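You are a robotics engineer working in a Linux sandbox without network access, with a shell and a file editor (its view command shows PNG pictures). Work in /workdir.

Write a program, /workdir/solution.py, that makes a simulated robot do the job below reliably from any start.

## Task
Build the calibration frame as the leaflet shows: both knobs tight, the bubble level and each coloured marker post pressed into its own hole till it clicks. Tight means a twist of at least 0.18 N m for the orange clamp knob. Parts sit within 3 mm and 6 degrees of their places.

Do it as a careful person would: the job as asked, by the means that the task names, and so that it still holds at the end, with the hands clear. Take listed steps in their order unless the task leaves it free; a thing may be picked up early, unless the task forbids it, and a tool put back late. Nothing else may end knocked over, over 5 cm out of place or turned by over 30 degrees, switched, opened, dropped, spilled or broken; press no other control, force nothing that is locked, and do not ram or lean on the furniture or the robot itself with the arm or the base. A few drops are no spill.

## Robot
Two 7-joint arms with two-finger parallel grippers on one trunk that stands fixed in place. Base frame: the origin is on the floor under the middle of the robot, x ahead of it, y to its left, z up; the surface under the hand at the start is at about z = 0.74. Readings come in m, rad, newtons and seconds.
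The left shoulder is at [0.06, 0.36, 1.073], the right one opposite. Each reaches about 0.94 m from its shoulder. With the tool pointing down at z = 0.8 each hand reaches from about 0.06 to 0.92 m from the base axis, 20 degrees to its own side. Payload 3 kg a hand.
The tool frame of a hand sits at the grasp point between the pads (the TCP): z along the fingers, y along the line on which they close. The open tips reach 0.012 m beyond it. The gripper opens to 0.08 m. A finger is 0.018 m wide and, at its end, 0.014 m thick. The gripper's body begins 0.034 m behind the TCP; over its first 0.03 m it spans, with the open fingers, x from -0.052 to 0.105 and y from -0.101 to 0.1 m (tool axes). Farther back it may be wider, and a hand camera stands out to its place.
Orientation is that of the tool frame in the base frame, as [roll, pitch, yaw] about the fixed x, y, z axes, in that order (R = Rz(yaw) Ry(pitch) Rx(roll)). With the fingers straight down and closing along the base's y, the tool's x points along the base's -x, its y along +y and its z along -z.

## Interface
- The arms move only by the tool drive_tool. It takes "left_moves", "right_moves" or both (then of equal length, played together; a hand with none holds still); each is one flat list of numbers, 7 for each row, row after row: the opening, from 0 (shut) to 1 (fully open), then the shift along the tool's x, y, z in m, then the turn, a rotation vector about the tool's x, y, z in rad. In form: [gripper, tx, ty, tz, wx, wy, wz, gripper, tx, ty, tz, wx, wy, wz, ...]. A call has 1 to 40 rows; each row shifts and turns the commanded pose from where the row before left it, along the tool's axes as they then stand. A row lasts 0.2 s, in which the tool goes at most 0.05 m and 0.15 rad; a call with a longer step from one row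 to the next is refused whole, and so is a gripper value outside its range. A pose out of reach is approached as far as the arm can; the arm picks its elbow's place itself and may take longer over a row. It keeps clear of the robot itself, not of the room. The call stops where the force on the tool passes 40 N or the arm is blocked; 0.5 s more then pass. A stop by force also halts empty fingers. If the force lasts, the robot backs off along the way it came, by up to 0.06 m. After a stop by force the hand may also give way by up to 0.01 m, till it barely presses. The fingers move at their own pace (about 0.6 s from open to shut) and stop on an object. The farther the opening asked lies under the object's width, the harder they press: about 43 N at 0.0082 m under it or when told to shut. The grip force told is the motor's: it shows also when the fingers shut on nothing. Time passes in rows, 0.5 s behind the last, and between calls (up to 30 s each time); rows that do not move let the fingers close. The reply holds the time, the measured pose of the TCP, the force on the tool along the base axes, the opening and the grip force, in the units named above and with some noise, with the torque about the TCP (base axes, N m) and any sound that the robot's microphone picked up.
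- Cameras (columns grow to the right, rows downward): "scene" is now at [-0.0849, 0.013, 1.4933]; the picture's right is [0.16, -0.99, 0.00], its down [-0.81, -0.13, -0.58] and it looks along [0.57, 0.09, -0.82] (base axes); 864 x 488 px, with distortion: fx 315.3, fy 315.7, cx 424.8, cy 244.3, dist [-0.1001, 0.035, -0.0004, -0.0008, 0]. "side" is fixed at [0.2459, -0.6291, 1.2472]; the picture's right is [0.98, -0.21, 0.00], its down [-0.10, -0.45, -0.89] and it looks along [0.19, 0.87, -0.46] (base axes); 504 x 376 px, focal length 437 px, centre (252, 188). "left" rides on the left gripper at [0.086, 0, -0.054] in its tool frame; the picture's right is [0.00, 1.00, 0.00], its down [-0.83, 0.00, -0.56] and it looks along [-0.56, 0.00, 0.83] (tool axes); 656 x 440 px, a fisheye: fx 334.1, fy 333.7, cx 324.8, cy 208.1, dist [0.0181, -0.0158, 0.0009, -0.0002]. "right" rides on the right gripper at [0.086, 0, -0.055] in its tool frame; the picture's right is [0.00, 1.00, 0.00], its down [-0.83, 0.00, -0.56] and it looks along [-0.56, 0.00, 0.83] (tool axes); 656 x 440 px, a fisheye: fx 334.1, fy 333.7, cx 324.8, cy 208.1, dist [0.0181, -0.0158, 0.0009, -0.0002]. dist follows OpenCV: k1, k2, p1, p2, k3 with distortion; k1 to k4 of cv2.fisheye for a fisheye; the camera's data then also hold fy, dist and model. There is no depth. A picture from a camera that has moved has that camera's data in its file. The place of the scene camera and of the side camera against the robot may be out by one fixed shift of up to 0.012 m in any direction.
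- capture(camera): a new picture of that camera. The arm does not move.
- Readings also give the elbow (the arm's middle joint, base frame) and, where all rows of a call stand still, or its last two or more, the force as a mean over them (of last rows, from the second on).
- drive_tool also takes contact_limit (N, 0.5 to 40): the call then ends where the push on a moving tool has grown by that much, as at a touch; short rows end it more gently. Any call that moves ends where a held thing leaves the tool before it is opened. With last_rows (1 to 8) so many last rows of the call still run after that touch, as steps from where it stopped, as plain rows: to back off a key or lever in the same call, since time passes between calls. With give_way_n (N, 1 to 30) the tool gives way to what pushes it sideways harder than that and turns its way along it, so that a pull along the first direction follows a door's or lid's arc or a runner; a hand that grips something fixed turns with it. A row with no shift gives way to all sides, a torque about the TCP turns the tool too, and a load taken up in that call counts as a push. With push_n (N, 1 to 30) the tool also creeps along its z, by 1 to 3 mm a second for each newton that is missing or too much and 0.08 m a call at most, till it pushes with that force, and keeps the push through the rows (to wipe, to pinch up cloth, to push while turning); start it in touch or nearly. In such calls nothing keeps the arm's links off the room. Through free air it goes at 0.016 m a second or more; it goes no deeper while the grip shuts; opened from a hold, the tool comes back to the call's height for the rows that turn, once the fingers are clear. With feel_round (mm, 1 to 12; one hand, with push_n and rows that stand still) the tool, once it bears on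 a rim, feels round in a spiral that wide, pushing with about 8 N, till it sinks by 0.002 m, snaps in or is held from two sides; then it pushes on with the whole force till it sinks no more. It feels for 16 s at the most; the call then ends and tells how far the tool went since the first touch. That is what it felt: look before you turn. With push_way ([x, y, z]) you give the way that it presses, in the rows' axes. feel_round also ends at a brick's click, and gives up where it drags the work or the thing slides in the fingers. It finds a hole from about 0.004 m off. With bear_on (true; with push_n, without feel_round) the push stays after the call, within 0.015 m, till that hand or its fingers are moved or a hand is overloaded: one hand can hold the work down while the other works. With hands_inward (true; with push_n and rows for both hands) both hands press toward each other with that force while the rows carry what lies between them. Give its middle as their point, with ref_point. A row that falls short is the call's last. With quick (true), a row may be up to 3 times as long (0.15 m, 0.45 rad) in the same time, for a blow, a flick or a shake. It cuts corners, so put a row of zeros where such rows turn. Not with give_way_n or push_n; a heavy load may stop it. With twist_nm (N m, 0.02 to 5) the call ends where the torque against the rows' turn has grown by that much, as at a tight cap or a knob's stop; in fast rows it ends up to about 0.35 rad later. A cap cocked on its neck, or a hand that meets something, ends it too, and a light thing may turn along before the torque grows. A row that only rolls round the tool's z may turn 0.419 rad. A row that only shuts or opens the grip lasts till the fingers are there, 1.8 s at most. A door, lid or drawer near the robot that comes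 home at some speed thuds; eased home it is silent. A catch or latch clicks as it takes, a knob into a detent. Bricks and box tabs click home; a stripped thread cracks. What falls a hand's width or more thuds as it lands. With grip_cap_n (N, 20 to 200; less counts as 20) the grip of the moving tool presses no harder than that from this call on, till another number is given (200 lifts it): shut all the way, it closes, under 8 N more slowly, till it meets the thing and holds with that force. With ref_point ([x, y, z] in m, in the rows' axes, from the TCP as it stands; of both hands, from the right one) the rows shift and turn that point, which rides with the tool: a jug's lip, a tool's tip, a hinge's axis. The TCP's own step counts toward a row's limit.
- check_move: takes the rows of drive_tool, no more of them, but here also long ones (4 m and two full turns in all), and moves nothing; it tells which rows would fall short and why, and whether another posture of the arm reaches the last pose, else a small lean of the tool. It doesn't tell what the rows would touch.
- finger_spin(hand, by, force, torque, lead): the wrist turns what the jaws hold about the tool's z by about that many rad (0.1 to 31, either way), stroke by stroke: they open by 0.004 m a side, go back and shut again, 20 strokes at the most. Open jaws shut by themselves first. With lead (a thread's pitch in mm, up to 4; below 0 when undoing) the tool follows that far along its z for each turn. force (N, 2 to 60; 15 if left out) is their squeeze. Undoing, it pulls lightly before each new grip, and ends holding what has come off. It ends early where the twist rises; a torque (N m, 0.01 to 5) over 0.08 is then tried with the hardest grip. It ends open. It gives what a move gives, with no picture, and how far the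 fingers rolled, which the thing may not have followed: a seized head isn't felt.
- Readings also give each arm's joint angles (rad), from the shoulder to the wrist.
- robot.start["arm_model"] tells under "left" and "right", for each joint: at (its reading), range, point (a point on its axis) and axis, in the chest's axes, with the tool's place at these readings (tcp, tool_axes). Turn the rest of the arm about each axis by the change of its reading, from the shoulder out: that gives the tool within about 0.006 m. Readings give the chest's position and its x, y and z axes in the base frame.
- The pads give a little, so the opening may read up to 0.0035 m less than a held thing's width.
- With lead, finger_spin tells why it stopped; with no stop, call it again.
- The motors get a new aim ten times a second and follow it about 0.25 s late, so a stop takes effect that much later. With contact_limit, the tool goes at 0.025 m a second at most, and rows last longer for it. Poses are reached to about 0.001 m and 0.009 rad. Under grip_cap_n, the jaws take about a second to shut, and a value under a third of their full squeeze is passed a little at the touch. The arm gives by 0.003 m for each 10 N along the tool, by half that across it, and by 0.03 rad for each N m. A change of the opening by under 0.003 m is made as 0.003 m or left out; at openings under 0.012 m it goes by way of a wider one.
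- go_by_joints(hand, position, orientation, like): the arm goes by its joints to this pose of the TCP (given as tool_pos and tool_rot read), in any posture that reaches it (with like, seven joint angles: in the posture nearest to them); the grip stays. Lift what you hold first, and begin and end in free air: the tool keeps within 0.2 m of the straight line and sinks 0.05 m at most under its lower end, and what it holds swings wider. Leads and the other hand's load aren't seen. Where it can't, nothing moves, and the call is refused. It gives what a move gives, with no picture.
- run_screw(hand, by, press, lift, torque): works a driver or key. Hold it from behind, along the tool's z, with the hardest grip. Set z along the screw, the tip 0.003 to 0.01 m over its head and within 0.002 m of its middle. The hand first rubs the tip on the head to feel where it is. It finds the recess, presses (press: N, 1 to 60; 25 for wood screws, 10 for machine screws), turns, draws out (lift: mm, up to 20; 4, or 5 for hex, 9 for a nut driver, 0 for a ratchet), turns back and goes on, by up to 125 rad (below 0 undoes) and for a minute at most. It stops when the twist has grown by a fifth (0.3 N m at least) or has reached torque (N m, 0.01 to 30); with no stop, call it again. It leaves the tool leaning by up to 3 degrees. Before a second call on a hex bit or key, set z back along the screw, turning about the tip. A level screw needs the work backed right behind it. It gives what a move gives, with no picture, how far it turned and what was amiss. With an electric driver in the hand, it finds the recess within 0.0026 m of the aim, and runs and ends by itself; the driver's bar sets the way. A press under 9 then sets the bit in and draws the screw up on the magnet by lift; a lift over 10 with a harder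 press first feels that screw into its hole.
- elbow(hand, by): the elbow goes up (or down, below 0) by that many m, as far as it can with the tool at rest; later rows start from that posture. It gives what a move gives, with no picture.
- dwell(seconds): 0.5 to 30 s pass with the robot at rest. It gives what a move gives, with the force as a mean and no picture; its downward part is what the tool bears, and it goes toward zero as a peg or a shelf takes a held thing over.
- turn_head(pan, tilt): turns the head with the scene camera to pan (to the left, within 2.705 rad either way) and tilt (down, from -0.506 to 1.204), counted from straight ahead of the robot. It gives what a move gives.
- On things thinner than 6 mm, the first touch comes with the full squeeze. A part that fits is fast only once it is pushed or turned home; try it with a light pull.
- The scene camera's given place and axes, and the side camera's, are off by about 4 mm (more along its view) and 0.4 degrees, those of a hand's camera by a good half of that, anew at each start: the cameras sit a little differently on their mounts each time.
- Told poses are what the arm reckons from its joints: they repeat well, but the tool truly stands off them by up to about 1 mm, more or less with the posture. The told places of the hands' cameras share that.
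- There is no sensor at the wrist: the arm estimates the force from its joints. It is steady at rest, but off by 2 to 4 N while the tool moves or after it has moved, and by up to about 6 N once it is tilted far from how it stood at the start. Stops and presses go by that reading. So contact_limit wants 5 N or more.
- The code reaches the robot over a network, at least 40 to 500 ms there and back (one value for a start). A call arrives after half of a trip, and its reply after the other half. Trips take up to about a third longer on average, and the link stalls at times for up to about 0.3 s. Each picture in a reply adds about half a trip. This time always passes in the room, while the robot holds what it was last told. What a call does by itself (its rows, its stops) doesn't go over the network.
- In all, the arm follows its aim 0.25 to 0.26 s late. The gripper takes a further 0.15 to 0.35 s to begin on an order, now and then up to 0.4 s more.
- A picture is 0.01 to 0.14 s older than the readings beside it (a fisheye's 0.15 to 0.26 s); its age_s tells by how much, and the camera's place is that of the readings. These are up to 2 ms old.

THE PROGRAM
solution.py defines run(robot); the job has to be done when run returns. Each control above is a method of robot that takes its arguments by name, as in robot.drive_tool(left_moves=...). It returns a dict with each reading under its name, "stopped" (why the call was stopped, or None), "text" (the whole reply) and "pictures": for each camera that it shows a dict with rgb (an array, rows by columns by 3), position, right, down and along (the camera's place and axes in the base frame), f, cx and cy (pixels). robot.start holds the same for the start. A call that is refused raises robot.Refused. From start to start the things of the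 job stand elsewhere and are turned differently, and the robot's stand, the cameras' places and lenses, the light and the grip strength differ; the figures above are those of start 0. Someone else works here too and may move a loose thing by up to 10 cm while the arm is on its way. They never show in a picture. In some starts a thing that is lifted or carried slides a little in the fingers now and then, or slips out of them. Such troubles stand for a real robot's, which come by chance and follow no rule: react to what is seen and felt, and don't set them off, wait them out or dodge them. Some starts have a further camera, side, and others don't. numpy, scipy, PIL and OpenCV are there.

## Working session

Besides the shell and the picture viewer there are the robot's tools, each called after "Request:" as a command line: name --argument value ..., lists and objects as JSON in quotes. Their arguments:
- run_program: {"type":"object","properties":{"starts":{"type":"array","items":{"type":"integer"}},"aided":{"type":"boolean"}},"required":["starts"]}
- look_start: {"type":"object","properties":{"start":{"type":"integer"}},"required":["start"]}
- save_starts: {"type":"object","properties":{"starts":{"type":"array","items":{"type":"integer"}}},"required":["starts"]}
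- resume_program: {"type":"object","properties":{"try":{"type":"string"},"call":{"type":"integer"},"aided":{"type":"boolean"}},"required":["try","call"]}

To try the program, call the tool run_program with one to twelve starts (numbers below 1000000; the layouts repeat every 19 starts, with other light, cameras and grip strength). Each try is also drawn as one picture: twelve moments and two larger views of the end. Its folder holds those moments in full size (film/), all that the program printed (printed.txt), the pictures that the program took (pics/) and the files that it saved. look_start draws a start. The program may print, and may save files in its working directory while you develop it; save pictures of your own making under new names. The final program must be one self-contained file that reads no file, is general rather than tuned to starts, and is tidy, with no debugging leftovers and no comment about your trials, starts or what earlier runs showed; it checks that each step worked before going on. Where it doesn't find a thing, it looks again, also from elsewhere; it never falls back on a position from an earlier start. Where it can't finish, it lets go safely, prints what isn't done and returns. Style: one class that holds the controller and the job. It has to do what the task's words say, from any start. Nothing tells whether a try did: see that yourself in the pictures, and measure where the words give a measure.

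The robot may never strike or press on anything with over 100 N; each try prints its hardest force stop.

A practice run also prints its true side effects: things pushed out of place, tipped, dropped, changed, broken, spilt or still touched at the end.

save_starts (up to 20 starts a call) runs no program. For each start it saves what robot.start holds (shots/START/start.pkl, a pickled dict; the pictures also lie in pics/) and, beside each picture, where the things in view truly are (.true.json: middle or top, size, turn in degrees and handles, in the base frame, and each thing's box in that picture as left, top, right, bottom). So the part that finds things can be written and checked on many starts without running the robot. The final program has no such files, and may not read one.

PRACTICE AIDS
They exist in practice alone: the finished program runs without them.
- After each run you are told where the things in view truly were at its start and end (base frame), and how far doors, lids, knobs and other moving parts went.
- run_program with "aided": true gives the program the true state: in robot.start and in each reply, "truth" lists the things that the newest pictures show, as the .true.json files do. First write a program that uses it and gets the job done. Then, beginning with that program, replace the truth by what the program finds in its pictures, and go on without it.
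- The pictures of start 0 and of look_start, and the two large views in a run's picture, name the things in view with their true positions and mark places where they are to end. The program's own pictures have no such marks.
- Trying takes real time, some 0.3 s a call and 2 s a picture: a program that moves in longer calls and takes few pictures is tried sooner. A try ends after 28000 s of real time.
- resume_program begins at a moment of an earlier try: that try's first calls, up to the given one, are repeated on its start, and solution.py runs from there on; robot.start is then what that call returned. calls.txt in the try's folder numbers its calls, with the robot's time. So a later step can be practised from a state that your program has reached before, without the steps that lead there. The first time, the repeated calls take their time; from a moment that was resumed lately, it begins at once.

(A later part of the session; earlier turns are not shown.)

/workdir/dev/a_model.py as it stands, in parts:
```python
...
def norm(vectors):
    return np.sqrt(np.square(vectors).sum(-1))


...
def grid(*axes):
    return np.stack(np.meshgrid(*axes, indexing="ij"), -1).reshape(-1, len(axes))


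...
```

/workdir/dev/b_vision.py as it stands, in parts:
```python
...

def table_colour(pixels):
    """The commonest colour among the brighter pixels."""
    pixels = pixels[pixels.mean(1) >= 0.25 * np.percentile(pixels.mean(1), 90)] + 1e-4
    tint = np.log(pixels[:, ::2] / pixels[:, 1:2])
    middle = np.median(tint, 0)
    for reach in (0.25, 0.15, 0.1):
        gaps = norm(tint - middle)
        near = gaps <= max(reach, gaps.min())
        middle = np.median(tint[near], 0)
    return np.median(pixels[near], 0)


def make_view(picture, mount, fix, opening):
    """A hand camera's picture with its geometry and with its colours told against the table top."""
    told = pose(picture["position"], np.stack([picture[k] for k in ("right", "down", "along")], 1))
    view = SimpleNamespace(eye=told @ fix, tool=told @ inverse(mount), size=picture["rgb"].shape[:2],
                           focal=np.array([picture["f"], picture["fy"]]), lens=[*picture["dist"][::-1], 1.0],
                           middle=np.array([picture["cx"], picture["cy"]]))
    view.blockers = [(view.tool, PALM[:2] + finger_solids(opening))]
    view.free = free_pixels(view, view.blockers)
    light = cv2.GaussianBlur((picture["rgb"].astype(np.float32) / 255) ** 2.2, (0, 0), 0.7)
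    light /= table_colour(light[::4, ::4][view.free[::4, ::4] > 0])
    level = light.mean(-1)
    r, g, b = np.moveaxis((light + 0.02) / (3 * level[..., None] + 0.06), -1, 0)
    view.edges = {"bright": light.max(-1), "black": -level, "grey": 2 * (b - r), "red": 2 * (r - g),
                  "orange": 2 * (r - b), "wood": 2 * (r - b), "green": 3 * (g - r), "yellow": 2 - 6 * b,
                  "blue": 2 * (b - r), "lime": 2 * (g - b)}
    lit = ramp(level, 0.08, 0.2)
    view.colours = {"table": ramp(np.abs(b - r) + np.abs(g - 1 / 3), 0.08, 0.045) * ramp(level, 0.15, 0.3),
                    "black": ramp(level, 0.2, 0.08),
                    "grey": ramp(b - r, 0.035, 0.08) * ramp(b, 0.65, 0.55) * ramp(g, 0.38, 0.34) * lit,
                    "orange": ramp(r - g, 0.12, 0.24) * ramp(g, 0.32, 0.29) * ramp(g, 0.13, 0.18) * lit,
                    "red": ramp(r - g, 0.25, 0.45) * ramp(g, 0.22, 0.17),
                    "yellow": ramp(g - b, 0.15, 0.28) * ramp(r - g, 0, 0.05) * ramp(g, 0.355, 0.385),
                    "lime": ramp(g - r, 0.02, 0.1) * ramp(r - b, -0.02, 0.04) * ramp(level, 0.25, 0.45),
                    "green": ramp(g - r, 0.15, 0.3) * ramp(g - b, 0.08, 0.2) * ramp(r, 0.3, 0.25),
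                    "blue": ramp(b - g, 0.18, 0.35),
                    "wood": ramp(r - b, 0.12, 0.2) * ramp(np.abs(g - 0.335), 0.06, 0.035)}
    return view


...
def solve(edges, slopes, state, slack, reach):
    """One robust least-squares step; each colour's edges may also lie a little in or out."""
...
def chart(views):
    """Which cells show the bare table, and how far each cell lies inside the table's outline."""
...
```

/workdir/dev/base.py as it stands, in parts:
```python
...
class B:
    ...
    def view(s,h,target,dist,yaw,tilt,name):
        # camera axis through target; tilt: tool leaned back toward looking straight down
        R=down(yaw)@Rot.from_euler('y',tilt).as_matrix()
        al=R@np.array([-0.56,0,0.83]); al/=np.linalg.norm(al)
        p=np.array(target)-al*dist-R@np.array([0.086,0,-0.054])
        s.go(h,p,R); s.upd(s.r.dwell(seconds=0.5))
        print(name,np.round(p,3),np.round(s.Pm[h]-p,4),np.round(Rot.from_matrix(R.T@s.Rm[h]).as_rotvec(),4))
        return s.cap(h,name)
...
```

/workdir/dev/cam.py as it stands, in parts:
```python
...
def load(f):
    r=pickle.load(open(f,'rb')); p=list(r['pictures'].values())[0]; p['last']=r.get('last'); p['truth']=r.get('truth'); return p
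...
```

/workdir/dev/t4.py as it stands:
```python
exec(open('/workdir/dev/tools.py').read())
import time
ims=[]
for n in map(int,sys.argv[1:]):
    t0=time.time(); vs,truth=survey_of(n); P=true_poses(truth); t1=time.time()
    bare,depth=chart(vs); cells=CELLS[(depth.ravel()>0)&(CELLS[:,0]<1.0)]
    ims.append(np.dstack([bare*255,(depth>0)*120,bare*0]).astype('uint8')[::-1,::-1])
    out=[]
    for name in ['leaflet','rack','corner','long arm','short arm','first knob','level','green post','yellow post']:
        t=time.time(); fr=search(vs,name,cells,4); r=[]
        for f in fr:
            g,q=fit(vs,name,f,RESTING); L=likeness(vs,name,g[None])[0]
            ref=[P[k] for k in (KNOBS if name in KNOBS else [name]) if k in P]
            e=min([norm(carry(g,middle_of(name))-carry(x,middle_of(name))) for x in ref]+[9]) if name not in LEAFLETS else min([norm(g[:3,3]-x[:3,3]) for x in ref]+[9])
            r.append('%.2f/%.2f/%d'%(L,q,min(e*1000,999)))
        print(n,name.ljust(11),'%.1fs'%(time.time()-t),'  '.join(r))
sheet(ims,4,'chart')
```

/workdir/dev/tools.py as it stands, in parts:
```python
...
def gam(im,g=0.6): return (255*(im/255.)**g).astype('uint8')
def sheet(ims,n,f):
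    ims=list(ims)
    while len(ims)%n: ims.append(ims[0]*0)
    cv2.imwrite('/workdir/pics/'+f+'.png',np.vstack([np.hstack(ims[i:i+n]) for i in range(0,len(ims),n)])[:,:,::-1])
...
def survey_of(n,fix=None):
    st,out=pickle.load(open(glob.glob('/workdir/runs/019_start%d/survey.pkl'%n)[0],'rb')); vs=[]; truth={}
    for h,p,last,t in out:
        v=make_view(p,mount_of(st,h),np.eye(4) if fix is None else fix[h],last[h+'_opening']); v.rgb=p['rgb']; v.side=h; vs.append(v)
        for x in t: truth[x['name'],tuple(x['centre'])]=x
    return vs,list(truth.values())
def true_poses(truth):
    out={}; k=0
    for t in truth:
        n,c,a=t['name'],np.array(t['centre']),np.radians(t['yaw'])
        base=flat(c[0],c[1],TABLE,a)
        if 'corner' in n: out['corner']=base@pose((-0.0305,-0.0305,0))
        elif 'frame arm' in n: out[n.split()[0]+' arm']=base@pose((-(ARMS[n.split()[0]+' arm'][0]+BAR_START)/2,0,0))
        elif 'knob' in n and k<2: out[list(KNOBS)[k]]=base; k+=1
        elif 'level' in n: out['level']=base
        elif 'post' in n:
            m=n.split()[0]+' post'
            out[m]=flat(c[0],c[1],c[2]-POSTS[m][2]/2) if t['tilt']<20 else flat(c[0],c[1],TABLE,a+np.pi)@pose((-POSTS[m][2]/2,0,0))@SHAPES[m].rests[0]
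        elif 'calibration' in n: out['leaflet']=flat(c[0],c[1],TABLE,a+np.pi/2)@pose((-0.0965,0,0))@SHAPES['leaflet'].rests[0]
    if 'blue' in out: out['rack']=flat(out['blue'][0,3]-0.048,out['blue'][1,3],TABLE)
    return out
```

```bash
cd /workdir; cat dev/base.py; cat solution.py; head -c 3500 truth.txt; ls runs
```

```text
import numpy as np, cv2, pickle, time
from scipy.spatial.transform import Rotation as Rot

def down(yaw):
    """fingers down; yaw=0 -> camera on robot side"""
    return Rot.from_euler('xyz',[np.pi,0,np.pi+yaw]).as_matrix()

class B:
    def __init__(s, robot):
        s.r=robot; s.last=robot.start; s.n=0; s.Pm={}; s.Rm={}
        s.P={h:np.array(robot.start[h+'_tool_pos'],float) for h in ('left','right')}
        s.R={h:Rot.from_euler('xyz',robot.start[h+'_tool_rot']).as_matrix() for h in ('left','right')}
        s.g={h:min(1,robot.start[h+'_opening']/0.08) for h in ('left','right')}
    def upd(s,r):
        s.last=r
        for h in ('left','right'):
            s.Pm[h]=np.array(r[h+'_tool_pos'],float); s.Rm[h]=Rot.from_euler('xyz',r[h+'_tool_rot']).as_matrix()
            if np.linalg.norm(s.Pm[h]-s.P[h])>0.004 or Rot.from_matrix(s.Rm[h].T@s.R[h]).magnitude()>0.03:
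                s.P[h]=s.Pm[h].copy(); s.R[h]=s.Rm[h].copy()
        return r
    def rows(s,h,way,step=0.04,turn=0.13):
        P,R=s.P[h],s.R[h]; out=[]
        for p,r,g in way:
            p=P if p is None else np.array(p,float); r=R if r is None else r
            if g is not None: s.g[h]=g
            w=Rot.from_matrix(R.T@r).as_rotvec()
            n=max(1,int(np.ceil(max(np.linalg.norm(p-P)/step,np.linalg.norm(w)/turn))))
            d=(p-P)/n; dR=Rot.from_rotvec(w/n).as_matrix()
            for i in range(n):
                out.append([s.g[h],*(R.T@d),*(w/n)]); R=R@dR
            P=p
        s.P[h],s.R[h]=P,R
        return out
    def go(s,h,p=None,R=None,g=None,step=0.04,**k):
        return s.path(h,[(p,R,g)],step,**k)
    def path(s,h,way,step=0.04,**k):
        rows=s.rows(h,way,step)
        for i in range(0,len(rows),40):
            r=s.upd(s.r.drive_tool(**{h+'_moves':[float(v) for x in rows[i:i+40] for v in x]},**k))
            if r['stopped']: break
        return r
    def cap(s,c,name=None):
        r=s.r.capture(camera=c); p=r['pictures'][c]
        if name:
            r['last']={k:v for k,v in s.last.items() if k!='pictures'}
            pickle.dump(r,open(name+'.pkl','wb'))
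        return p
    def view(s,h,target,dist,yaw,tilt,name):
        # camera axis through target; tilt: tool leaned back toward looking straight down
        R=down(yaw)@Rot.from_euler('y',tilt).as_matrix()
        al=R@np.array([-0.56,0,0.83]); al/=np.linalg.norm(al)
        p=np.array(target)-al*dist-R@np.array([0.086,0,-0.054])
        s.go(h,p,R); s.upd(s.r.dwell(seconds=0.5))
        print(name,np.round(p,3),np.round(s.Pm[h]-p,4),np.round(Rot.from_matrix(R.T@s.Rm[h]).as_rotvec(),4))
        return s.cap(h,name)
    def say(s,tag,h,r=None):
        r=r or s.last
        ex=[l for l in r['text'].split('\n') if not any(l.startswith(k) for k in ('time','left','right','chest','head'))]
        print(f"{tag} t={r['time']} p={r[h+'_tool_pos']} e={np.round((s.Pm[h]-s.P[h])*1000,1)} F={r[h+'_ft_force']} M={r[h+'_ft_torque']} o={r[h+'_opening']} g={r[h+'_finger_force']} {[e.replace('; the commanded pose is now the measured one','').split('; the commanded pose now')[0] for e in ex]}")
    def grip(s,h,g,**k):
        s.g[h]=g; return s.upd(s.r.drive_tool(**{h+'_moves':[g,0,0,0,0,0,0]},**k))
    def sync(s,h):
        s.P[h]=s.Pm[h].copy(); s.R[h]=s.Rm[h].copy()
    def settle(s,h,p,n=3):
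        for i in range(n):
            e=np.array(p)-s.Pm[h]
            if np.linalg.norm(e[:2])<0.0003: break
            s.go(h,s.P[h]+e)
def at(o,x,y,z): return np.array([o[0]+np.cos(o[2])*x-np.sin(o[2])*y,o[1]+np.sin(o[2])*x+np.cos(o[2])*y,0.74+z])
COR=(0.43401,0.07178,-0.33756)

def tr(b,h,key,name=None):
    r=b.r.capture(camera=h)
    if name:
        r['last']={k:v for k,v in b.last.items() if k!='pictures'}
        pickle.dump(r,open(name+'.pkl','wb'))
    return [t for t in r['truth'] if key in t['name']]
def brief(ts): return [(t['name'][:8],t['centre'],t['yaw'],t['tilt']) for t in ts]
def feel(b,h,n,w,tag,rows=10,**k):
    r=b.upd(b.r.drive_tool(**{h+'_moves':[b.g[h],0,0,0,0,0,0]*rows},push_n=n,feel_round=w,**k)); b.sync(h); b.say(tag,h); return r
def near(b,h,key,p):
    return np.array(min((t['centre'] for t in tr(b,h,key)),key=lambda c:np.linalg.norm(np.array(c[:2])-p[:2])))
def mz(b,h,n=25):
    v=np.array([b.upd(b.r.drive_tool(**{h+'_moves':[b.g[h],0,0,0,0,0,0]}))[h+'_ft_torque'][2] for i in range(n)])
    return round(v.mean(),3),round(v.std(),3)
def roll(b,h,a,n=1,**k):
    return b.upd(b.r.drive_tool(**{h+'_moves':[b.g[h],0,0,0,0,0,a/n]*n},**k))
def extra(r): return [l for l in r['text'].split('\n') if not any(l.startswith(k) for k in ('time','left','right','chest','head'))]
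import numpy as np, cv2, pickle, time
from scipy.spatial.transform import Rotation as Rot

def down(yaw):
    """fingers down; yaw=0 -> camera on robot side"""
    return Rot.from_euler('xyz',[np.pi,0,np.pi+yaw]).as_matrix()

class B:
    def __init__(s, robot):
        s.r=robot; s.last=robot.start; s.n=0; s.Pm={}; s.Rm={}
        s.P={h:np.array(robot.start[h+'_tool_pos'],float) for h in ('left','right')}
        s.R={h:Rot.from_euler('xyz',robot.start[h+'_tool_rot']).as_matrix() for h in ('left','right')}
        s.g={h:min(1,robot.start[h+'_opening']/0.08) for h in ('left','right')}
    def upd(s,r):
        s.last=r
        for h in ('left','right'):
            s.Pm[h]=np.array(r[h+'_tool_pos'],float); s.Rm[h]=Rot.from_euler('xyz',r[h+'_tool_rot']).as_matrix()
            if np.linalg.norm(s.Pm[h]-s.P[h])>0.004 or Rot.from_matrix(s.Rm[h].T@s.R[h]).magnitude()>0.03:
                s.P[h]=s.Pm[h].copy(); s.R[h]=s.Rm[h].copy()
        return r
    def rows(s,h,way,step=0.04,turn=0.13):
        P,R=s.P[h],s.R[h]; out=[]
        for p,r,g in way:
            p=P if p is None else np.array(p,float); r=R if r is None else r
            if g is not None: s.g[h]=g
            w=Rot.from_matrix(R.T@r).as_rotvec()
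            n=max(1,int(np.ceil(max(np.linalg.norm(p-P)/step,np.linalg.norm(w)/turn))))
            d=(p-P)/n; dR=Rot.from_rotvec(w/n).as_matrix()
            for i in range(n):
                out.append([s.g[h],*(R.T@d),*(w/n)]); R=R@dR
            P=p
        s.P[h],s.R[h]=P,R
        return out
    def go(s,h,p=None,R=None,g=None,step=0.04,**k):
        return s.path(h,[(p,R,g)],step,**k)
    def path(s,h,way,step=0.04,**k):
        rows=s.rows(h,way,step)
        for i in range(0,len(rows),40):
            r=s.upd(s.r.drive_tool(**{h+'_moves':[float(v) for x in rows[i:i+40] for v in x]},**k))
            if r['stopped']: break
        return r
    def cap(s,c,name=None):
        r=s.r.capture(camera=c); p=r['pictures'][c]
        if name:
            r['last']={k:v for k,v in s.last.items() if k!='pictures'}
            pickle.dump(r,open(name+'.pkl','wb'))
        return p
    def view(s,h,target,dist,yaw,tilt,name):
        # camera axis through target; tilt: tool leaned back toward looking straight down
        R=down(yaw)@Rot.from_euler('y',tilt).as_matrix()
        al=R@np.array([-0.56,0,0.83]); al/=np.linalg.norm(al)
        p=np.array(target)-al*dist-R@np.array([0.086,0,-0.054])
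        s.go(h,p,R); s.upd(s.r.dwell(seconds=0.5))
        print(name,np.round(p,3),np.round(s.Pm[h]-p,4),np.round(Rot.from_matrix(R.T@s.Rm[h]).as_rotvec(),4))
        return s.cap(h,name)
    def say(s,tag,h,r=None):
        r=r or s.last
        ex=[l for l in r['text'].split('\n') if not any(l.startswith(k) for k in ('time','left','right','chest','head'))]
        print(f"{tag} t={r['time']} p={r[h+'_tool_pos']} e={np.round((s.Pm[h]-s.P[h])*1000,1)} F={r[h+'_ft_force']} M={r[h+'_ft_torque']} o={r[h+'_opening']} g={r[h+'_finger_force']} {[e.replace('; the commanded pose is now the measured one','').split('; the commanded pose now')[0] for e in ex]}")
    def grip(s,h,g,**k):
        s.g[h]=g; return s.upd(s.r.drive_tool(**{h+'_moves':[g,0,0,0,0,0,0]},**k))
    def sync(s,h):
        s.P[h]=s.Pm[h].copy(); s.R[h]=s.Rm[h].copy()
    def settle(s,h,p,n=3):
        for i in range(n):
            e=np.array(p)-s.Pm[h]
            if np.linalg.norm(e[:2])<0.0003: break
            s.go(h,s.P[h]+e)
def at(o,x,y,z): return np.array([o[0]+np.cos(o[2])*x-np.sin(o[2])*y,o[1]+np.sin(o[2])*x+np.cos(o[2])*y,0.74+z])
COR=(0.43401,0.07178,-0.33756)

def tr(b,h,key,name=None):
    r=b.r.capture(camera=h)
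    if name:
        r['last']={k:v for k,v in b.last.items() if k!='pictures'}
        pickle.dump(r,open(name+'.pkl','wb'))
    return [t for t in r['truth'] if key in t['name']]
def brief(ts): return [(t['name'][:8],t['centre'],t['yaw'],t['tilt']) for t in ts]
def feel(b,h,n,w,tag,rows=10,**k):
    r=b.upd(b.r.drive_tool(**{h+'_moves':[b.g[h],0,0,0,0,0,0]*rows},push_n=n,feel_round=w,**k)); b.sync(h); b.say(tag,h); return r
def near(b,h,key,p):
    return np.array(min((t['centre'] for t in tr(b,h,key)),key=lambda c:np.linalg.norm(np.array(c[:2])-p[:2])))
def mz(b,h,n=25):
    v=np.array([b.upd(b.r.drive_tool(**{h+'_moves':[b.g[h],0,0,0,0,0,0]}))[h+'_ft_torque'][2] for i in range(n)])
    return round(v.mean(),3),round(v.std(),3)
def roll(b,h,a,n=1,**k):
    return b.upd(b.r.drive_tool(**{h+'_moves':[b.g[h],0,0,0,0,0,a/n]*n},**k))
def extra(r): return [l for l in r['text'].split('\n') if not any(l.startswith(k) for k in ('time','left','right','chest','head'))]
def run(robot):
    b=B(robot); h='left'
    b.go('right',[0.33,-0.58,1.1],down(0))
    K=at(COR,0,0,0.0272); R=down(-1.123)
    b.go(h,K+[0,0,0.08],R,0.65); print(brief(tr(b,h,'steel','c0'))); b.go(h,K+[0,0,0.03]); b.settle(h,K+[0,0,0.03]); b.go(h,b.P[h]-[0,0,0.03],contact_limit=8); b.say('down',h); b.grip(h,0); b.say('grip',h)
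    b.go(h,K+[0,0,0.04],step=0.01); b.say('up',h); print(brief(tr(b,h,'steel','c1')))
    b.go(h,[0.62,0.06,K[2]+0.04],down(0.6)); b.say('moved',h); b.upd(robot.dwell(seconds=5)); print(brief(tr(b,h,'steel','c2')))
    b.go(h,b.P[h]-[0,0,0.04],step=0.005); b.say('down',h); b.go(h,[0.56,0.03,K[2]],down(0.0),step=0.02); b.say('slid',h); print(brief(tr(b,h,'steel','c3')))
    b.grip(h,0.65); b.go(h,b.P[h]+[0,0,0.2])
-- 0
   blue marker post [0.543, -0.18, 0.797] [0.019, 0.019, 0.106] 180.0 0 [0.744, 0.849]
   bubble level [0.559, -0.128, 0.75] [0.026, 0.026, 0.02] 56.0 0 [0.74, 0.76]
   calibration frame leaflet [0.829, 0.103, 0.873] [0.42, 0.193, 0.265] -92.0 0 [0.74, 1.005]
   green marker post [0.333, -0.087, 0.748] [0.019, 0.019, 0.058] 146.0 87 [0.737, 0.76]
   long frame arm [0.497, 0.421, 0.753] [0.221, 0.026, 0.026] -169.0 0 [0.74, 0.766]
   orange clamp knob [0.433, 0.245, 0.746] [0.028, 0.028, 0.013] 123.0 0 [0.74, 0.753]
   orange clamp knob [0.638, -0.062, 0.746] [0.028, 0.028, 0.013] -18.0 0 [0.74, 0.753]
   red marker post [0.447, -0.18, 0.791] [0.019, 0.019, 0.093] 180.0 0 [0.744, 0.837]
   short frame arm [0.581, 0.203, 0.753] [0.151, 0.026, 0.026] 93.0 0 [0.74, 0.766]
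   steel corner piece [0.472, 0.091, 0.758] [0.111, 0.111, 0.037] -19.0 0 [0.74, 0.777]
   white marker post [0.591, -0.18, 0.785] [0.019, 0.019, 0.081] 180.0 0 [0.744, 0.825]
   yellow marker post [0.47, -0.094, 0.748] [0.019, 0.019, 0.07] -140.0 88 [0.738, 0.759]
-- 1
   blue marker post [0.643, -0.28, 0.797] [0.019, 0.019, 0.106] 180.0 0 [0.744, 0.849]
   bubble level [0.729, 0.075, 0.75] [0.026, 0.026, 0.02] 179.0 0 [0.74, 0.76]
   green marker post [0.759, -0.218, 0.748] [0.019, 0.019, 0.058] 33.0 87 [0.737, 0.76]
   long frame arm [0.544, 0.311, 0.753] [0.221, 0.026, 0.026] -160.0 0 [0.74, 0.766]
   orange clamp knob [0.561, -0.159, 0.746] [0.028, 0.028, 0.013] 72.0 0 [0.74, 0.753]
   orange clamp knob [0.71, -0.141, 0.746] [0.028, 0.028, 0.013] 77.0 0 [0.74, 0.753]
   red marker post [0.547, -0.28, 0.791] [0.019, 0.019, 0.093] 180.0 0 [0.744, 0.837]
   short frame arm [0.724, 0.199, 0.753] [0.151, 0.026, 0.026] 72.0 0 [0.74, 0.766]
   steel corner piece [0.536, 0.118, 0.758] [0.111, 0.111, 0.037] 18.0 0 [0.74, 0.777]
   white marker post [0.691, -0.28, 0.785] [0.019, 0.019, 0.081] 180.0 0 [0.744, 0.825]
   yellow marker post [0.737, 0.006, 0.748] [0.019, 0.019, 0.07] 66.0 88 [0.738, 0.759]
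-- 2
   battery pack [0.635, -0.6, 0.751] [0.064, 0.034, 0.022] -90.0 0 [0.74, 0.762]
   blue marker post [0.693, -0.28, 0.797] [0.019, 0.019, 0.106] -180.0 0 [0.744, 0.849]
   bubble level [0.834, -0.157, 0.75] [0.026, 0.026, 0.02] 131.0 0 [0.74, 0.76]
   calibration frame leaflet [0.942, 0.106, 0.873] [0.42, 0.193, 0.265] -89.0 0 [0.74, 1.005]
   green marker post [0.573, -0.38, 0.748] [0.019, 0.019, 0.058] -121.0 87 [0.737, 0.76]
   long frame arm [0.672, 0.282, 0.753] [0.221, 0.026, 0.026] 60.0 0 [0.74, 0.766]
   motor board [0.725, -0.6, 0.749] [0.056, 0.033, 0.018] -90.0 0 [0.74, 0.758]
   orange clamp knob [0.524, 0.234, 0.746] [0.028, 0.028, 0.013] 82.0 0 [0.74, 0.753]
   orange clamp knob [0.786, 0.149, 0.746] [0.028, 0.028, 0.013] -162.0 0 [0.74, 0.753]
   red marker post [0.597, -0.28, 0.791] [0.019, 0.019, 0.093] 180.0 0 [0.744, 0.837]
   short frame arm [0.505, 0.021, 0.753] [0.151, 0.026, 0.026] 100.0 0 [0.74, 0.766]
   steel corner piece [0.632, 0.019, 0.758] [0.111, 0.111, 0.037] -174.0 0 [0.74, 0.777]
   white marker post [0.741, -0.28, 0.785] [0.019, 0.019, 0.081] -180.0 0 [0.744, 0.825]
   white spacer [0.545, -0.63, 0.753] [0.013, 0.013, 0.026] -90.0 0 [0.74, 0.766]
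   white spacer [0.545, -0.575, 0.753] [0.013, 0.013, 0.026] -90.0 0 [0.74, 0.766]
   yellow marker post [0.583, -0.136, 0.748] [0.019, 0.019, 0.07] 20.0 88 [0.738, 0.759]
-- 3
   blue marker post [0.743, -0.13, 0.797] [0.019, 0.019, 0.106] 180.0 0 [0.744, 0.849]
   bubble level [0.788, 0.053, 002_start0
003_start0
004_start0
005_start0
006_start0
007_start0
008_start0
009_start0
010_start0
011_start0
012_start0
013_start0
014_start0
015_start0
016_start0
017_start0
018_start0
019_start0
019_start1
019_start10
019_start11
019_start2
019_start3
019_start4
019_start5
019_start6
019_start7
019_start8
019_start9
020_start0
```

View /workdir/start0/pics/000_scene.png

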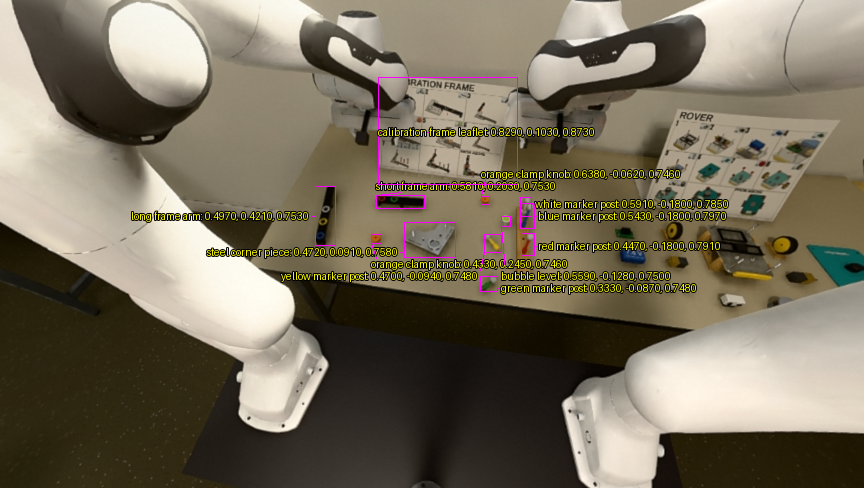

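View /workdir/pics/chart.png

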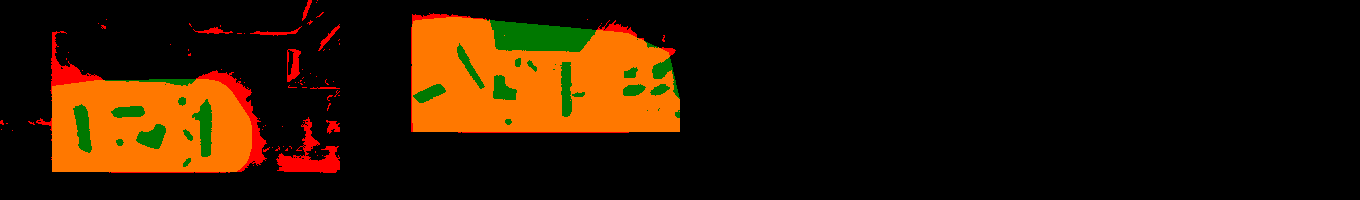

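```bash
cd /workdir; sed -i "s/if 'blue' in out: out\['rack'\]=flat(out\['blue'\]\[0,3\]-0.048,out\['blue'\]\[1,3\],TABLE)/if 'blue post' in out: out['rack']=flat(out['blue post'][0,3]-0.048,out['blue post'][1,3],TABLE)/" dev/tools.py
(python dev/t4.py 1 2 3 4 5 > /tmp/a.txt; cp pics/chart.png pics/chart_a.png) & (sleep 3; python dev/t4.py 6 7 8 10 11 > /tmp/b.txt; cp pics/chart.png pics/chart_b.png); wait; cat /tmp/a.txt /tmp/b.txt
```

```text
1 leaflet     0.3s 0.21/0.09/118  0.23/0.08/580  0.21/0.07/425  0.21/0.06/618
1 rack        0.4s 0.79/0.55/1  0.76/0.56/1  0.67/0.41/36  0.65/0.41/36
1 corner      0.6s 0.82/0.69/1  0.53/0.34/41  0.49/0.37/22  0.50/0.26/13
1 long arm    2.0s 0.81/0.74/1  0.59/0.43/5  0.56/0.38/6  0.52/0.25/12
1 short arm   2.6s 0.83/0.64/2  0.83/0.64/2  0.61/0.50/5  0.61/0.50/5
1 first knob  0.2s 0.95/0.52/1  0.95/0.52/1  0.95/0.52/1  0.90/0.48/3
1 level       0.1s 0.95/0.50/1  0.95/0.50/1  0.95/0.50/1  0.95/0.50/1
1 green post  0.4s 0.71/0.50/2  0.71/0.50/2  0.71/0.47/2  0.71/0.47/2
1 yellow post 0.4s 0.78/0.45/1  0.78/0.45/1  0.78/0.44/1  0.79/0.46/1
2 leaflet     0.3s 0.84/0.59/3  0.84/0.59/3  0.52/0.45/921  0.54/0.39/114
2 rack        0.5s 0.80/0.49/2  0.79/0.49/2  0.36/0.30/545  0.63/0.37/36
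2 corner      0.9s 0.84/0.52/3  0.62/0.30/833  0.56/0.21/251  0.52/0.22/266
2 long arm    2.4s 0.73/0.57/3  0.51/0.36/7  0.53/0.24/7  0.52/0.35/6
2 short arm   2.7s 0.81/0.57/4  0.71/0.36/4  0.54/0.23/14  0.65/0.36/5
2 first knob  0.3s 0.94/0.49/2  0.94/0.49/2  0.93/0.60/2  0.93/0.60/2
2 level       0.2s 0.92/0.60/4  0.92/0.60/4  0.92/0.60/4  0.92/0.60/4
2 green post  0.5s 0.70/0.66/2  0.70/0.65/2  0.70/0.65/2  0.70/0.64/2
2 yellow post 0.6s 0.78/0.47/2  0.78/0.48/2  0.78/0.46/2  0.21/0.25/14
3 leaflet     0.4s 0.90/0.72/999  0.90/0.72/999  0.90/0.69/999  0.78/0.80/999
3 rack        0.6s 0.84/0.54/1  0.81/0.54/1  0.71/0.44/34  0.69/0.44/33
3 corner      1.0s 0.88/0.69/2  0.57/0.30/870  0.55/0.24/21  0.52/0.20/153
3 long arm    3.0s 0.78/0.69/1  0.78/0.70/1  0.64/0.78/5  0.54/0.42/6
3 short arm   2.6s 0.80/0.59/1  0.71/0.50/4  0.71/0.51/4  0.59/0.33/4
3 first knob  0.3s 0.96/0.63/1  0.96/0.63/1  0.94/0.74/0  0.94/0.75/0
3 level       0.1s 0.95/0.58/1  0.95/0.58/1  0.95/0.58/1  0.95/0.58/1
3 green post  0.5s 0.75/0.80/5  0.75/0.80/5  0.75/0.79/5  0.07/0.29/17
3 yellow post 0.5s 0.76/0.57/3  0.35/0.19/715  0.20/0.50/684  0.38/0.17/702
4 leaflet     0.4s 0.94/0.72/3  0.91/0.61/8  0.63/0.58/753  0.62/0.39/93
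4 rack        0.5s 0.70/0.53/3  0.71/0.53/3  0.31/0.30/540  0.58/0.40/40
4 corner      1.0s 0.93/0.35/1  0.52/0.20/394  0.47/0.14/382  0.55/0.16/34
4 long arm    2.8s 0.83/0.70/2  0.62/0.40/10  0.59/0.40/6  0.41/0.09/858
4 short arm   2.6s 0.83/0.68/2  0.68/0.42/7  0.69/0.45/7  0.69/0.45/7
4 first knob  0.3s 0.85/0.59/1  0.85/0.59/1  0.85/0.59/1  0.86/0.56/1
4 level       0.2s 0.88/0.62/4  0.88/0.62/4  0.88/0.62/4  0.88/0.62/4
4 green post  0.4s 0.69/0.72/5  0.70/0.71/5  0.69/0.71/5  0.70/0.69/5
4 yellow post 0.5s 0.81/0.44/2  0.81/0.44/2  0.19/0.34/384  0.02/0.35/769
5 leaflet     0.3s 0.80/0.60/3  0.49/0.46/52  0.48/0.38/106  0.38/0.31/139
5 rack        0.4s 0.85/0.56/1  0.83/0.56/1  0.73/0.44/36  0.72/0.44/36
5 corner      0.9s 0.89/0.67/2  0.61/0.28/30  0.57/0.36/33  0.55/0.34/267
5 long arm    2.7s 0.74/0.69/1  0.64/0.33/5  0.64/0.32/5  0.53/0.10/999
5 short arm   2.6s 0.81/0.65/1  0.66/0.45/7  0.52/0.19/9  0.53/0.10/999
5 first knob  0.3s 0.98/0.58/1  0.98/0.58/1  0.98/0.58/1  0.89/0.46/1
5 level       0.1s 0.85/0.66/2  0.85/0.66/2  0.85/0.66/2  0.85/0.66/2
5 green post  0.5s 0.83/0.56/1  0.83/0.56/1  0.83/0.57/1  0.30/0.29/13
5 yellow post 0.5s 0.80/0.51/1  0.80/0.51/1  0.80/0.51/1  0.33/0.24/13
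6 leaflet     0.4s 0.93/0.53/999  0.93/0.53/999  0.93/0.53/999  0.60/0.32/999
6 rack        0.5s 0.73/0.57/2  0.72/0.57/2  0.32/0.22/558  0.59/0.41/34
6 corner      0.9s 0.92/0.63/2  0.59/0.29/311  0.54/0.25/361  0.53/0.17/317
6 long arm    2.7s 0.61/0.53/1  0.48/0.34/6  0.47/0.40/5  0.44/0.28/11
6 short arm   2.5s 0.86/0.52/3  0.86/0.51/3  0.74/0.64/4  0.74/0.63/4
6 first knob  0.3s 0.94/0.66/3  0.94/0.66/3  0.90/0.69/3  0.94/0.66/3
6 level       0.1s 0.97/0.73/4  0.97/0.73/4  0.97/0.73/4  0.97/0.73/4
6 green post  0.4s 0.77/0.53/4  0.77/0.52/4  0.77/0.51/4  0.77/0.56/4
6 yellow post 0.5s 0.75/0.60/3  0.35/0.16/625  0.35/0.17/624  0.35/0.15/617
7 leaflet     0.4s 0.71/0.47/6  0.71/0.50/6  0.53/0.27/122  0.54/0.27/99
7 rack        0.5s 0.82/0.38/4  0.78/0.38/4  0.67/0.28/38  0.67/0.29/39
7 corner      1.0s 0.84/0.45/2  0.55/0.16/223  0.55/0.18/225  0.51/0.15/208
7 long arm    2.9s 0.61/0.51/4  0.60/0.29/10  0.61/0.51/4  0.48/0.10/981
7 short arm   2.8s 0.68/0.48/1  0.68/0.49/1  0.56/0.24/4  0.55/0.32/4
7 first knob  0.3s 0.85/0.51/3  0.85/0.51/3  0.80/0.38/2  0.80/0.38/2
7 level       0.1s 0.75/0.44/3  0.75/0.44/3  0.75/0.44/3  0.75/0.44/3
7 green post  0.5s 0.78/0.50/4  0.80/0.49/4  0.77/0.47/4  0.15/0.26/15
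7 yellow post 0.5s 0.82/0.51/4  0.82/0.51/4  0.25/0.25/33  0.27/0.24/10
8 leaflet     0.3s 0.29/0.04/165  0.26/0.05/203  0.24/0.05/132  0.22/0.05/138
8 rack        0.4s 0.85/0.40/3  0.81/0.39/3  0.69/0.28/39  0.68/0.29/39
8 corner      0.6s 0.80/0.51/5  0.80/0.51/5  0.50/0.16/20  0.56/0.18/13
8 long arm    2.1s 0.71/0.49/3  0.56/0.33/6  0.55/0.40/7  0.51/0.21/5
8 short arm   2.5s 0.66/0.38/4  0.64/0.22/4  0.64/0.22/4  0.52/0.35/4
8 first knob  0.3s 0.91/0.49/3  0.91/0.49/3  0.86/0.50/4  0.86/0.50/4
8 level       0.1s 0.92/0.50/5  0.92/0.50/5  0.92/0.50/5  0.92/0.50/5
8 green post  0.5s 0.77/0.47/4  0.77/0.46/4  0.77/0.46/4  0.76/0.47/4
8 yellow post 0.5s 0.82/0.60/4  0.83/0.60/4  0.82/0.60/4  0.82/0.60/4
10 leaflet     0.4s 0.95/0.64/1  0.95/0.64/1  0.65/0.49/50  0.61/0.39/104
10 rack        0.5s 0.83/0.74/1  0.83/0.74/1  0.69/0.55/35  0.69/0.55/35
10 corner      1.0s 0.96/0.69/0  0.60/0.27/34  0.59/0.28/45  0.50/0.16/260
10 long arm    2.3s 0.75/0.79/0  0.75/0.79/0  0.57/0.47/4  0.57/0.49/5
10 short arm   2.6s 0.86/0.82/0  0.86/0.82/0  0.67/0.41/4  0.68/0.42/4
10 first knob  0.3s 0.98/0.75/1  0.98/0.75/1  0.98/0.75/1  0.95/0.76/0
10 level       0.2s 0.98/0.93/0  0.98/0.93/0  0.98/0.93/0  0.98/0.93/0
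10 green post  0.5s 0.88/0.67/2  0.87/0.67/2  0.88/0.67/2  0.22/0.35/17
10 yellow post 0.5s 0.72/0.80/0  0.09/0.28/559  0.06/0.22/573  0.08/0.34/555
11 leaflet     0.4s 0.83/0.71/999  0.52/0.53/999  0.55/0.56/999  0.51/0.47/999
11 rack        0.5s 0.85/0.68/1  0.85/0.69/1  0.31/0.33/554  0.67/0.56/33
11 corner      0.9s 0.87/0.54/2  0.60/0.29/878  0.87/0.54/2  0.56/0.44/860
11 long arm    2.9s 0.83/0.74/2  0.61/0.39/4  0.60/0.35/4  0.55/0.36/7
11 short arm   2.6s 0.84/0.63/1  0.83/0.61/1  0.59/0.43/5  0.59/0.43/5
11 first knob  0.3s 0.96/0.55/1  0.96/0.55/1  0.95/0.64/1  0.95/0.64/1
11 level       0.1s 0.97/0.61/1  0.97/0.61/1  0.97/0.61/1  0.97/0.61/1
11 green post  0.5s 0.82/0.63/3  0.81/0.65/3  0.81/0.65/3  0.33/0.36/12
11 yellow post 0.5s 0.76/0.59/0  0.76/0.59/0  0.76/0.59/0  0.27/0.27/903
```

```bash
cd /workdir; cat > dev/layouts.py <<'E'
exec(open('/workdir/dev/tools.py').read())
import json
def truth_of(n):
    out={}
    for f in glob.glob('/workdir/shots/%d/pics/*.true.json'%n):
        d=json.load(open(f))
        d=d if isinstance(d,list) else d.get('things',d)
        for x in d: out[x['name'],tuple(x['centre'])]=x
    return list(out.values())
if __name__=='__main__':
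    print(open(glob.glob('/workdir/shots/0/pics/*.true.json')[0]).read()[:600])
E
python dev/layouts.py; ls shots/0 shots/0/pics
```

```text
{"time_s": 0.0, "things": [{"name": "steel corner piece", "centre": [0.472, 0.091, 0.758], "size": [0.111, 0.111, 0.037], "yaw": -19.0, "tilt": 0, "foot_top_z": [0.74, 0.777], "box": [256, 210, 313, 254]}, {"name": "long frame arm", "centre": [0.497, 0.421, 0.753], "size": [0.221, 0.026, 0.026], "yaw": -169.0, "tilt": 0, "foot_top_z": [0.74, 0.766], "box": [221, 153, 299, 178]}, {"name": "short frame arm", "centre": [0.581, 0.203, 0.753], "size": [0.151, 0.026, 0.026], "yaw": 93.0, "tilt": 0, "foot_top_z": [0.74, 0.766], "box": [301, 180, 337, 216]}, {"name": "orange clamp knob", "centre": [0.
shots/0:
pics
start.pkl

shots/0/pics:
000_left.json
000_left.png
000_left.true.json
000_right.json
000_right.png
000_right.true.json
000_scene.json
000_scene.png
000_scene.true.json
000_side.json
000_side.png
000_side.true.json
```

```bash
cd /workdir; cat > dev/layouts.py <<'E'
exec(open('/workdir/dev/tools.py').read())
import json
def truth_of(n):
    out={}
    for f in glob.glob('/workdir/shots/%d/pics/*.true.json'%n):
        for x in json.load(open(f))['things']: out[x['name'],tuple(x['centre'])]=x
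    return list(out.values())
if __name__=='__main__':
    for n in range(19):
        t=truth_of(n); P=true_poses(t)
        print(n,[k for k in ('corner',*PARTS,'leaflet') if k not in P],[(x['name'][:8],x['centre'][:2],x['yaw']) for x in t if 'leaflet' in x['name']])
    for n in (1,8):
        vs,t=survey_of(n); print([(x['name'][:8],x['centre'][:2],x['yaw']) for x in t if 'leaflet' in x['name']])
    a=cv2.imread('/workdir/pics/chart_a.png'); b=cv2.imread('/workdir/pics/chart_b.png'); cv2.imwrite('/workdir/pics/chart.png',np.vstack([a,b]))
E
python dev/layouts.py
```

```text
0 [] [('calibrat', [0.829, 0.103], -92.0)]
1 ['leaflet'] []
2 [] [('calibrat', [0.942, 0.106], -89.0)]
3 ['leaflet'] []
4 ['leaflet'] []
5 [] [('calibrat', [0.855, 0.116], -96.0)]
6 ['leaflet'] []
7 ['leaflet'] []
8 ['leaflet'] []
9 ['leaflet'] []
10 [] [('calibrat', [0.911, -0.056], -96.0)]
11 [] [('calibrat', [0.994, -0.068], -95.0)]
12 [] [('calibrat', [0.831, 0.248], -89.0)]
13 [] [('calibrat', [0.842, 0.09], -98.0)]
14 [] [('calibrat', [0.946, 0.158], -92.0)]
15 [] [('calibrat', [0.872, 0.063], -96.0)]
16 ['leaflet'] []
17 [] [('calibrat', [0.84, 0.042], -101.0)]
18 ['leaflet'] []
[('calibrat', [0.936, -0.046], -84.0)]
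[('calibrat', [0.846, 0.145], -88.0)]
```

View /workdir/pics/chart.png

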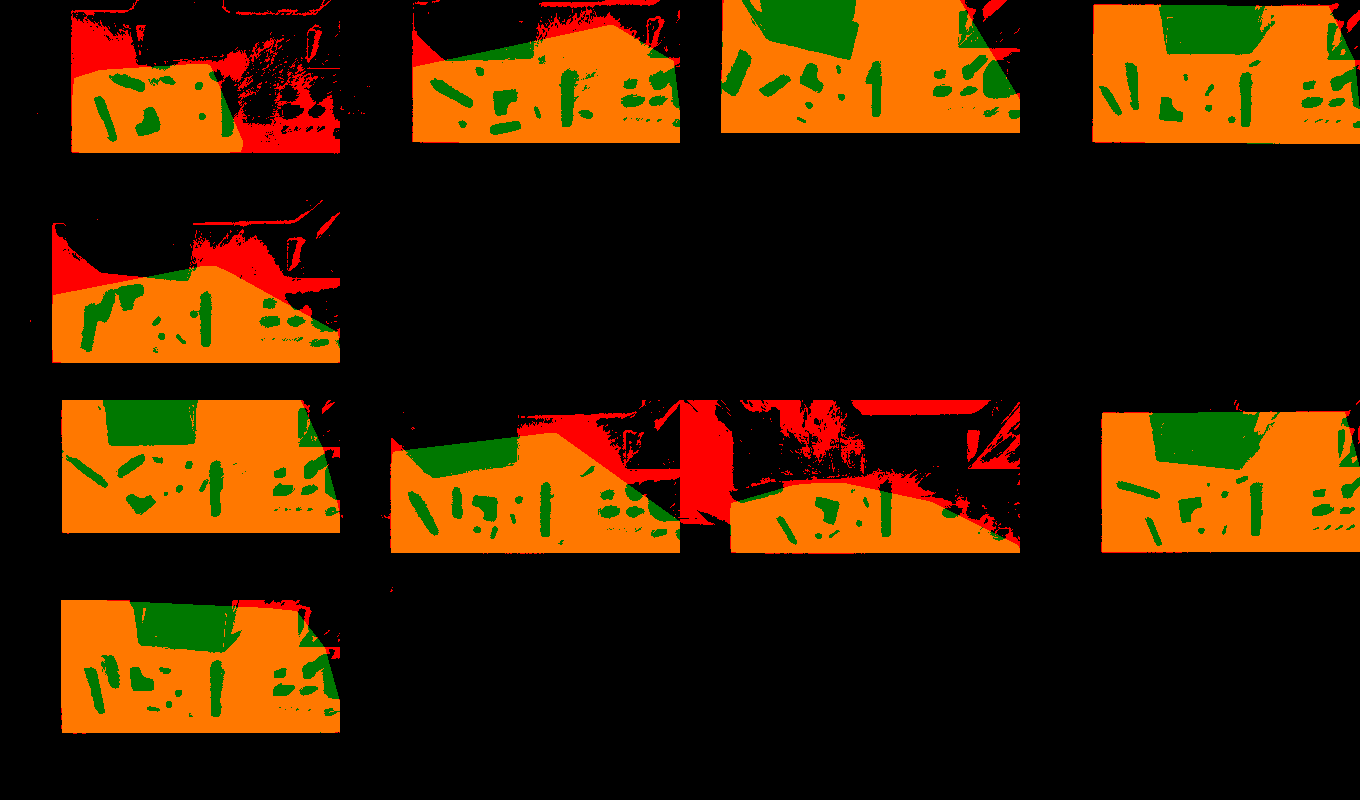

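```bash
cd /workdir; cat > dev/t5.py <<'E'
exec(open('/workdir/dev/tools.py').read())
ims=[]
for n,ks in ((1,(1,6)),(8,(1,6))):
    vs,t=survey_of(n)
    for k in ks:
        v=vs[k]; ims.append(cv2.resize(gam(v.rgb)[::-1,::-1],None,fx=.6,fy=.6)); ims.append(cv2.resize(np.dstack([v.colours['table']*255,v.colours['grey']*255,v.free*80]).astype('uint8')[::-1,::-1],None,fx=.6,fy=.6))
sheet(ims,4,'x')
E
python dev/t5.py
```

```text
(no output)
```

View /workdir/pics/x.png

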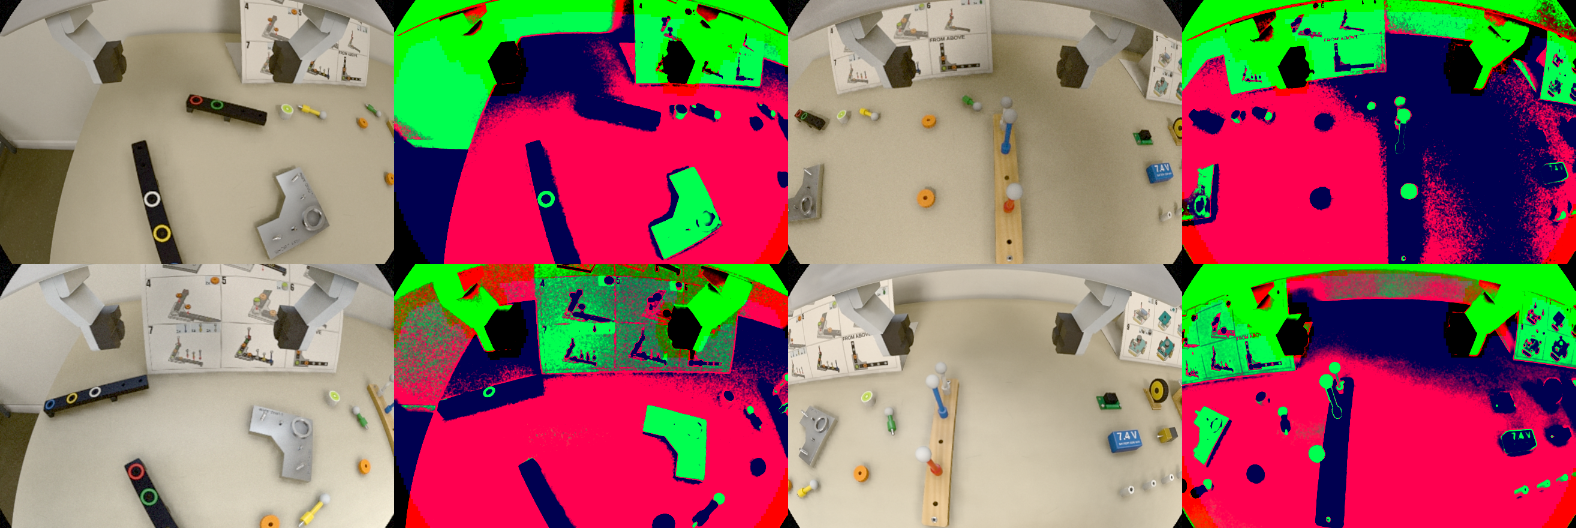

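```bash
cd /workdir; python - <<'E'
s=open('dev/b_vision.py').read()
a=s.index('def table_colour'); b=s.index('def make_view')
s=s[:a]+'''def table_colour(light, free):
    """The colour that the bare table has, or would have, at each pixel; its tint changes smoothly."""
    small, free = cv2.resize(light, None, fx=1 / 8, fy=1 / 8, interpolation=cv2.INTER_AREA) + 1e-4, free[4::8, 4::8] > 0
    level, tint = small.mean(-1).ravel(), np.log(small[..., ::2] / small[..., 1:2]).reshape(-1, 2)
    usable = free.ravel() & (level >= 0.25 * np.percentile(level[free.ravel()], 90))
    middle = np.median(tint[usable], 0)
    for reach in (0.25, 0.15, 0.1):
        gaps = np.where(usable, norm(tint - middle), np.inf)
        near = gaps <= max(reach, gaps.min())
        middle = np.median(tint[near], 0)
    v, u = grid(*(np.linspace(-1, 1, size) for size in free.shape)).T
    terms, field = np.stack([u ** 0, u, v, u * u, u * v, v * v], 1), 0 * tint
    for _ in range(8):
        weighted = terms.T * usable * np.exp(-(norm(tint - middle - field) / 0.08) ** 2)
        field = terms @ np.linalg.solve(weighted @ terms + 10 * np.eye(6), weighted @ (tint - middle))
    colour = np.insert(np.exp(middle + field), 1, 1, axis=1) * np.median(small[..., 1].ravel()[near])
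    return cv2.resize(colour.reshape(small.shape).astype(np.float32), light.shape[1::-1])


'''+s[b:]
s=s.replace("light /= table_colour(light[::4, ::4][view.free[::4, ::4] > 0])","light /= table_colour(light, view.free)")
open('dev/b_vision.py','w').write(s)
E
python dev/t5.py
```

```text
(no output)
```

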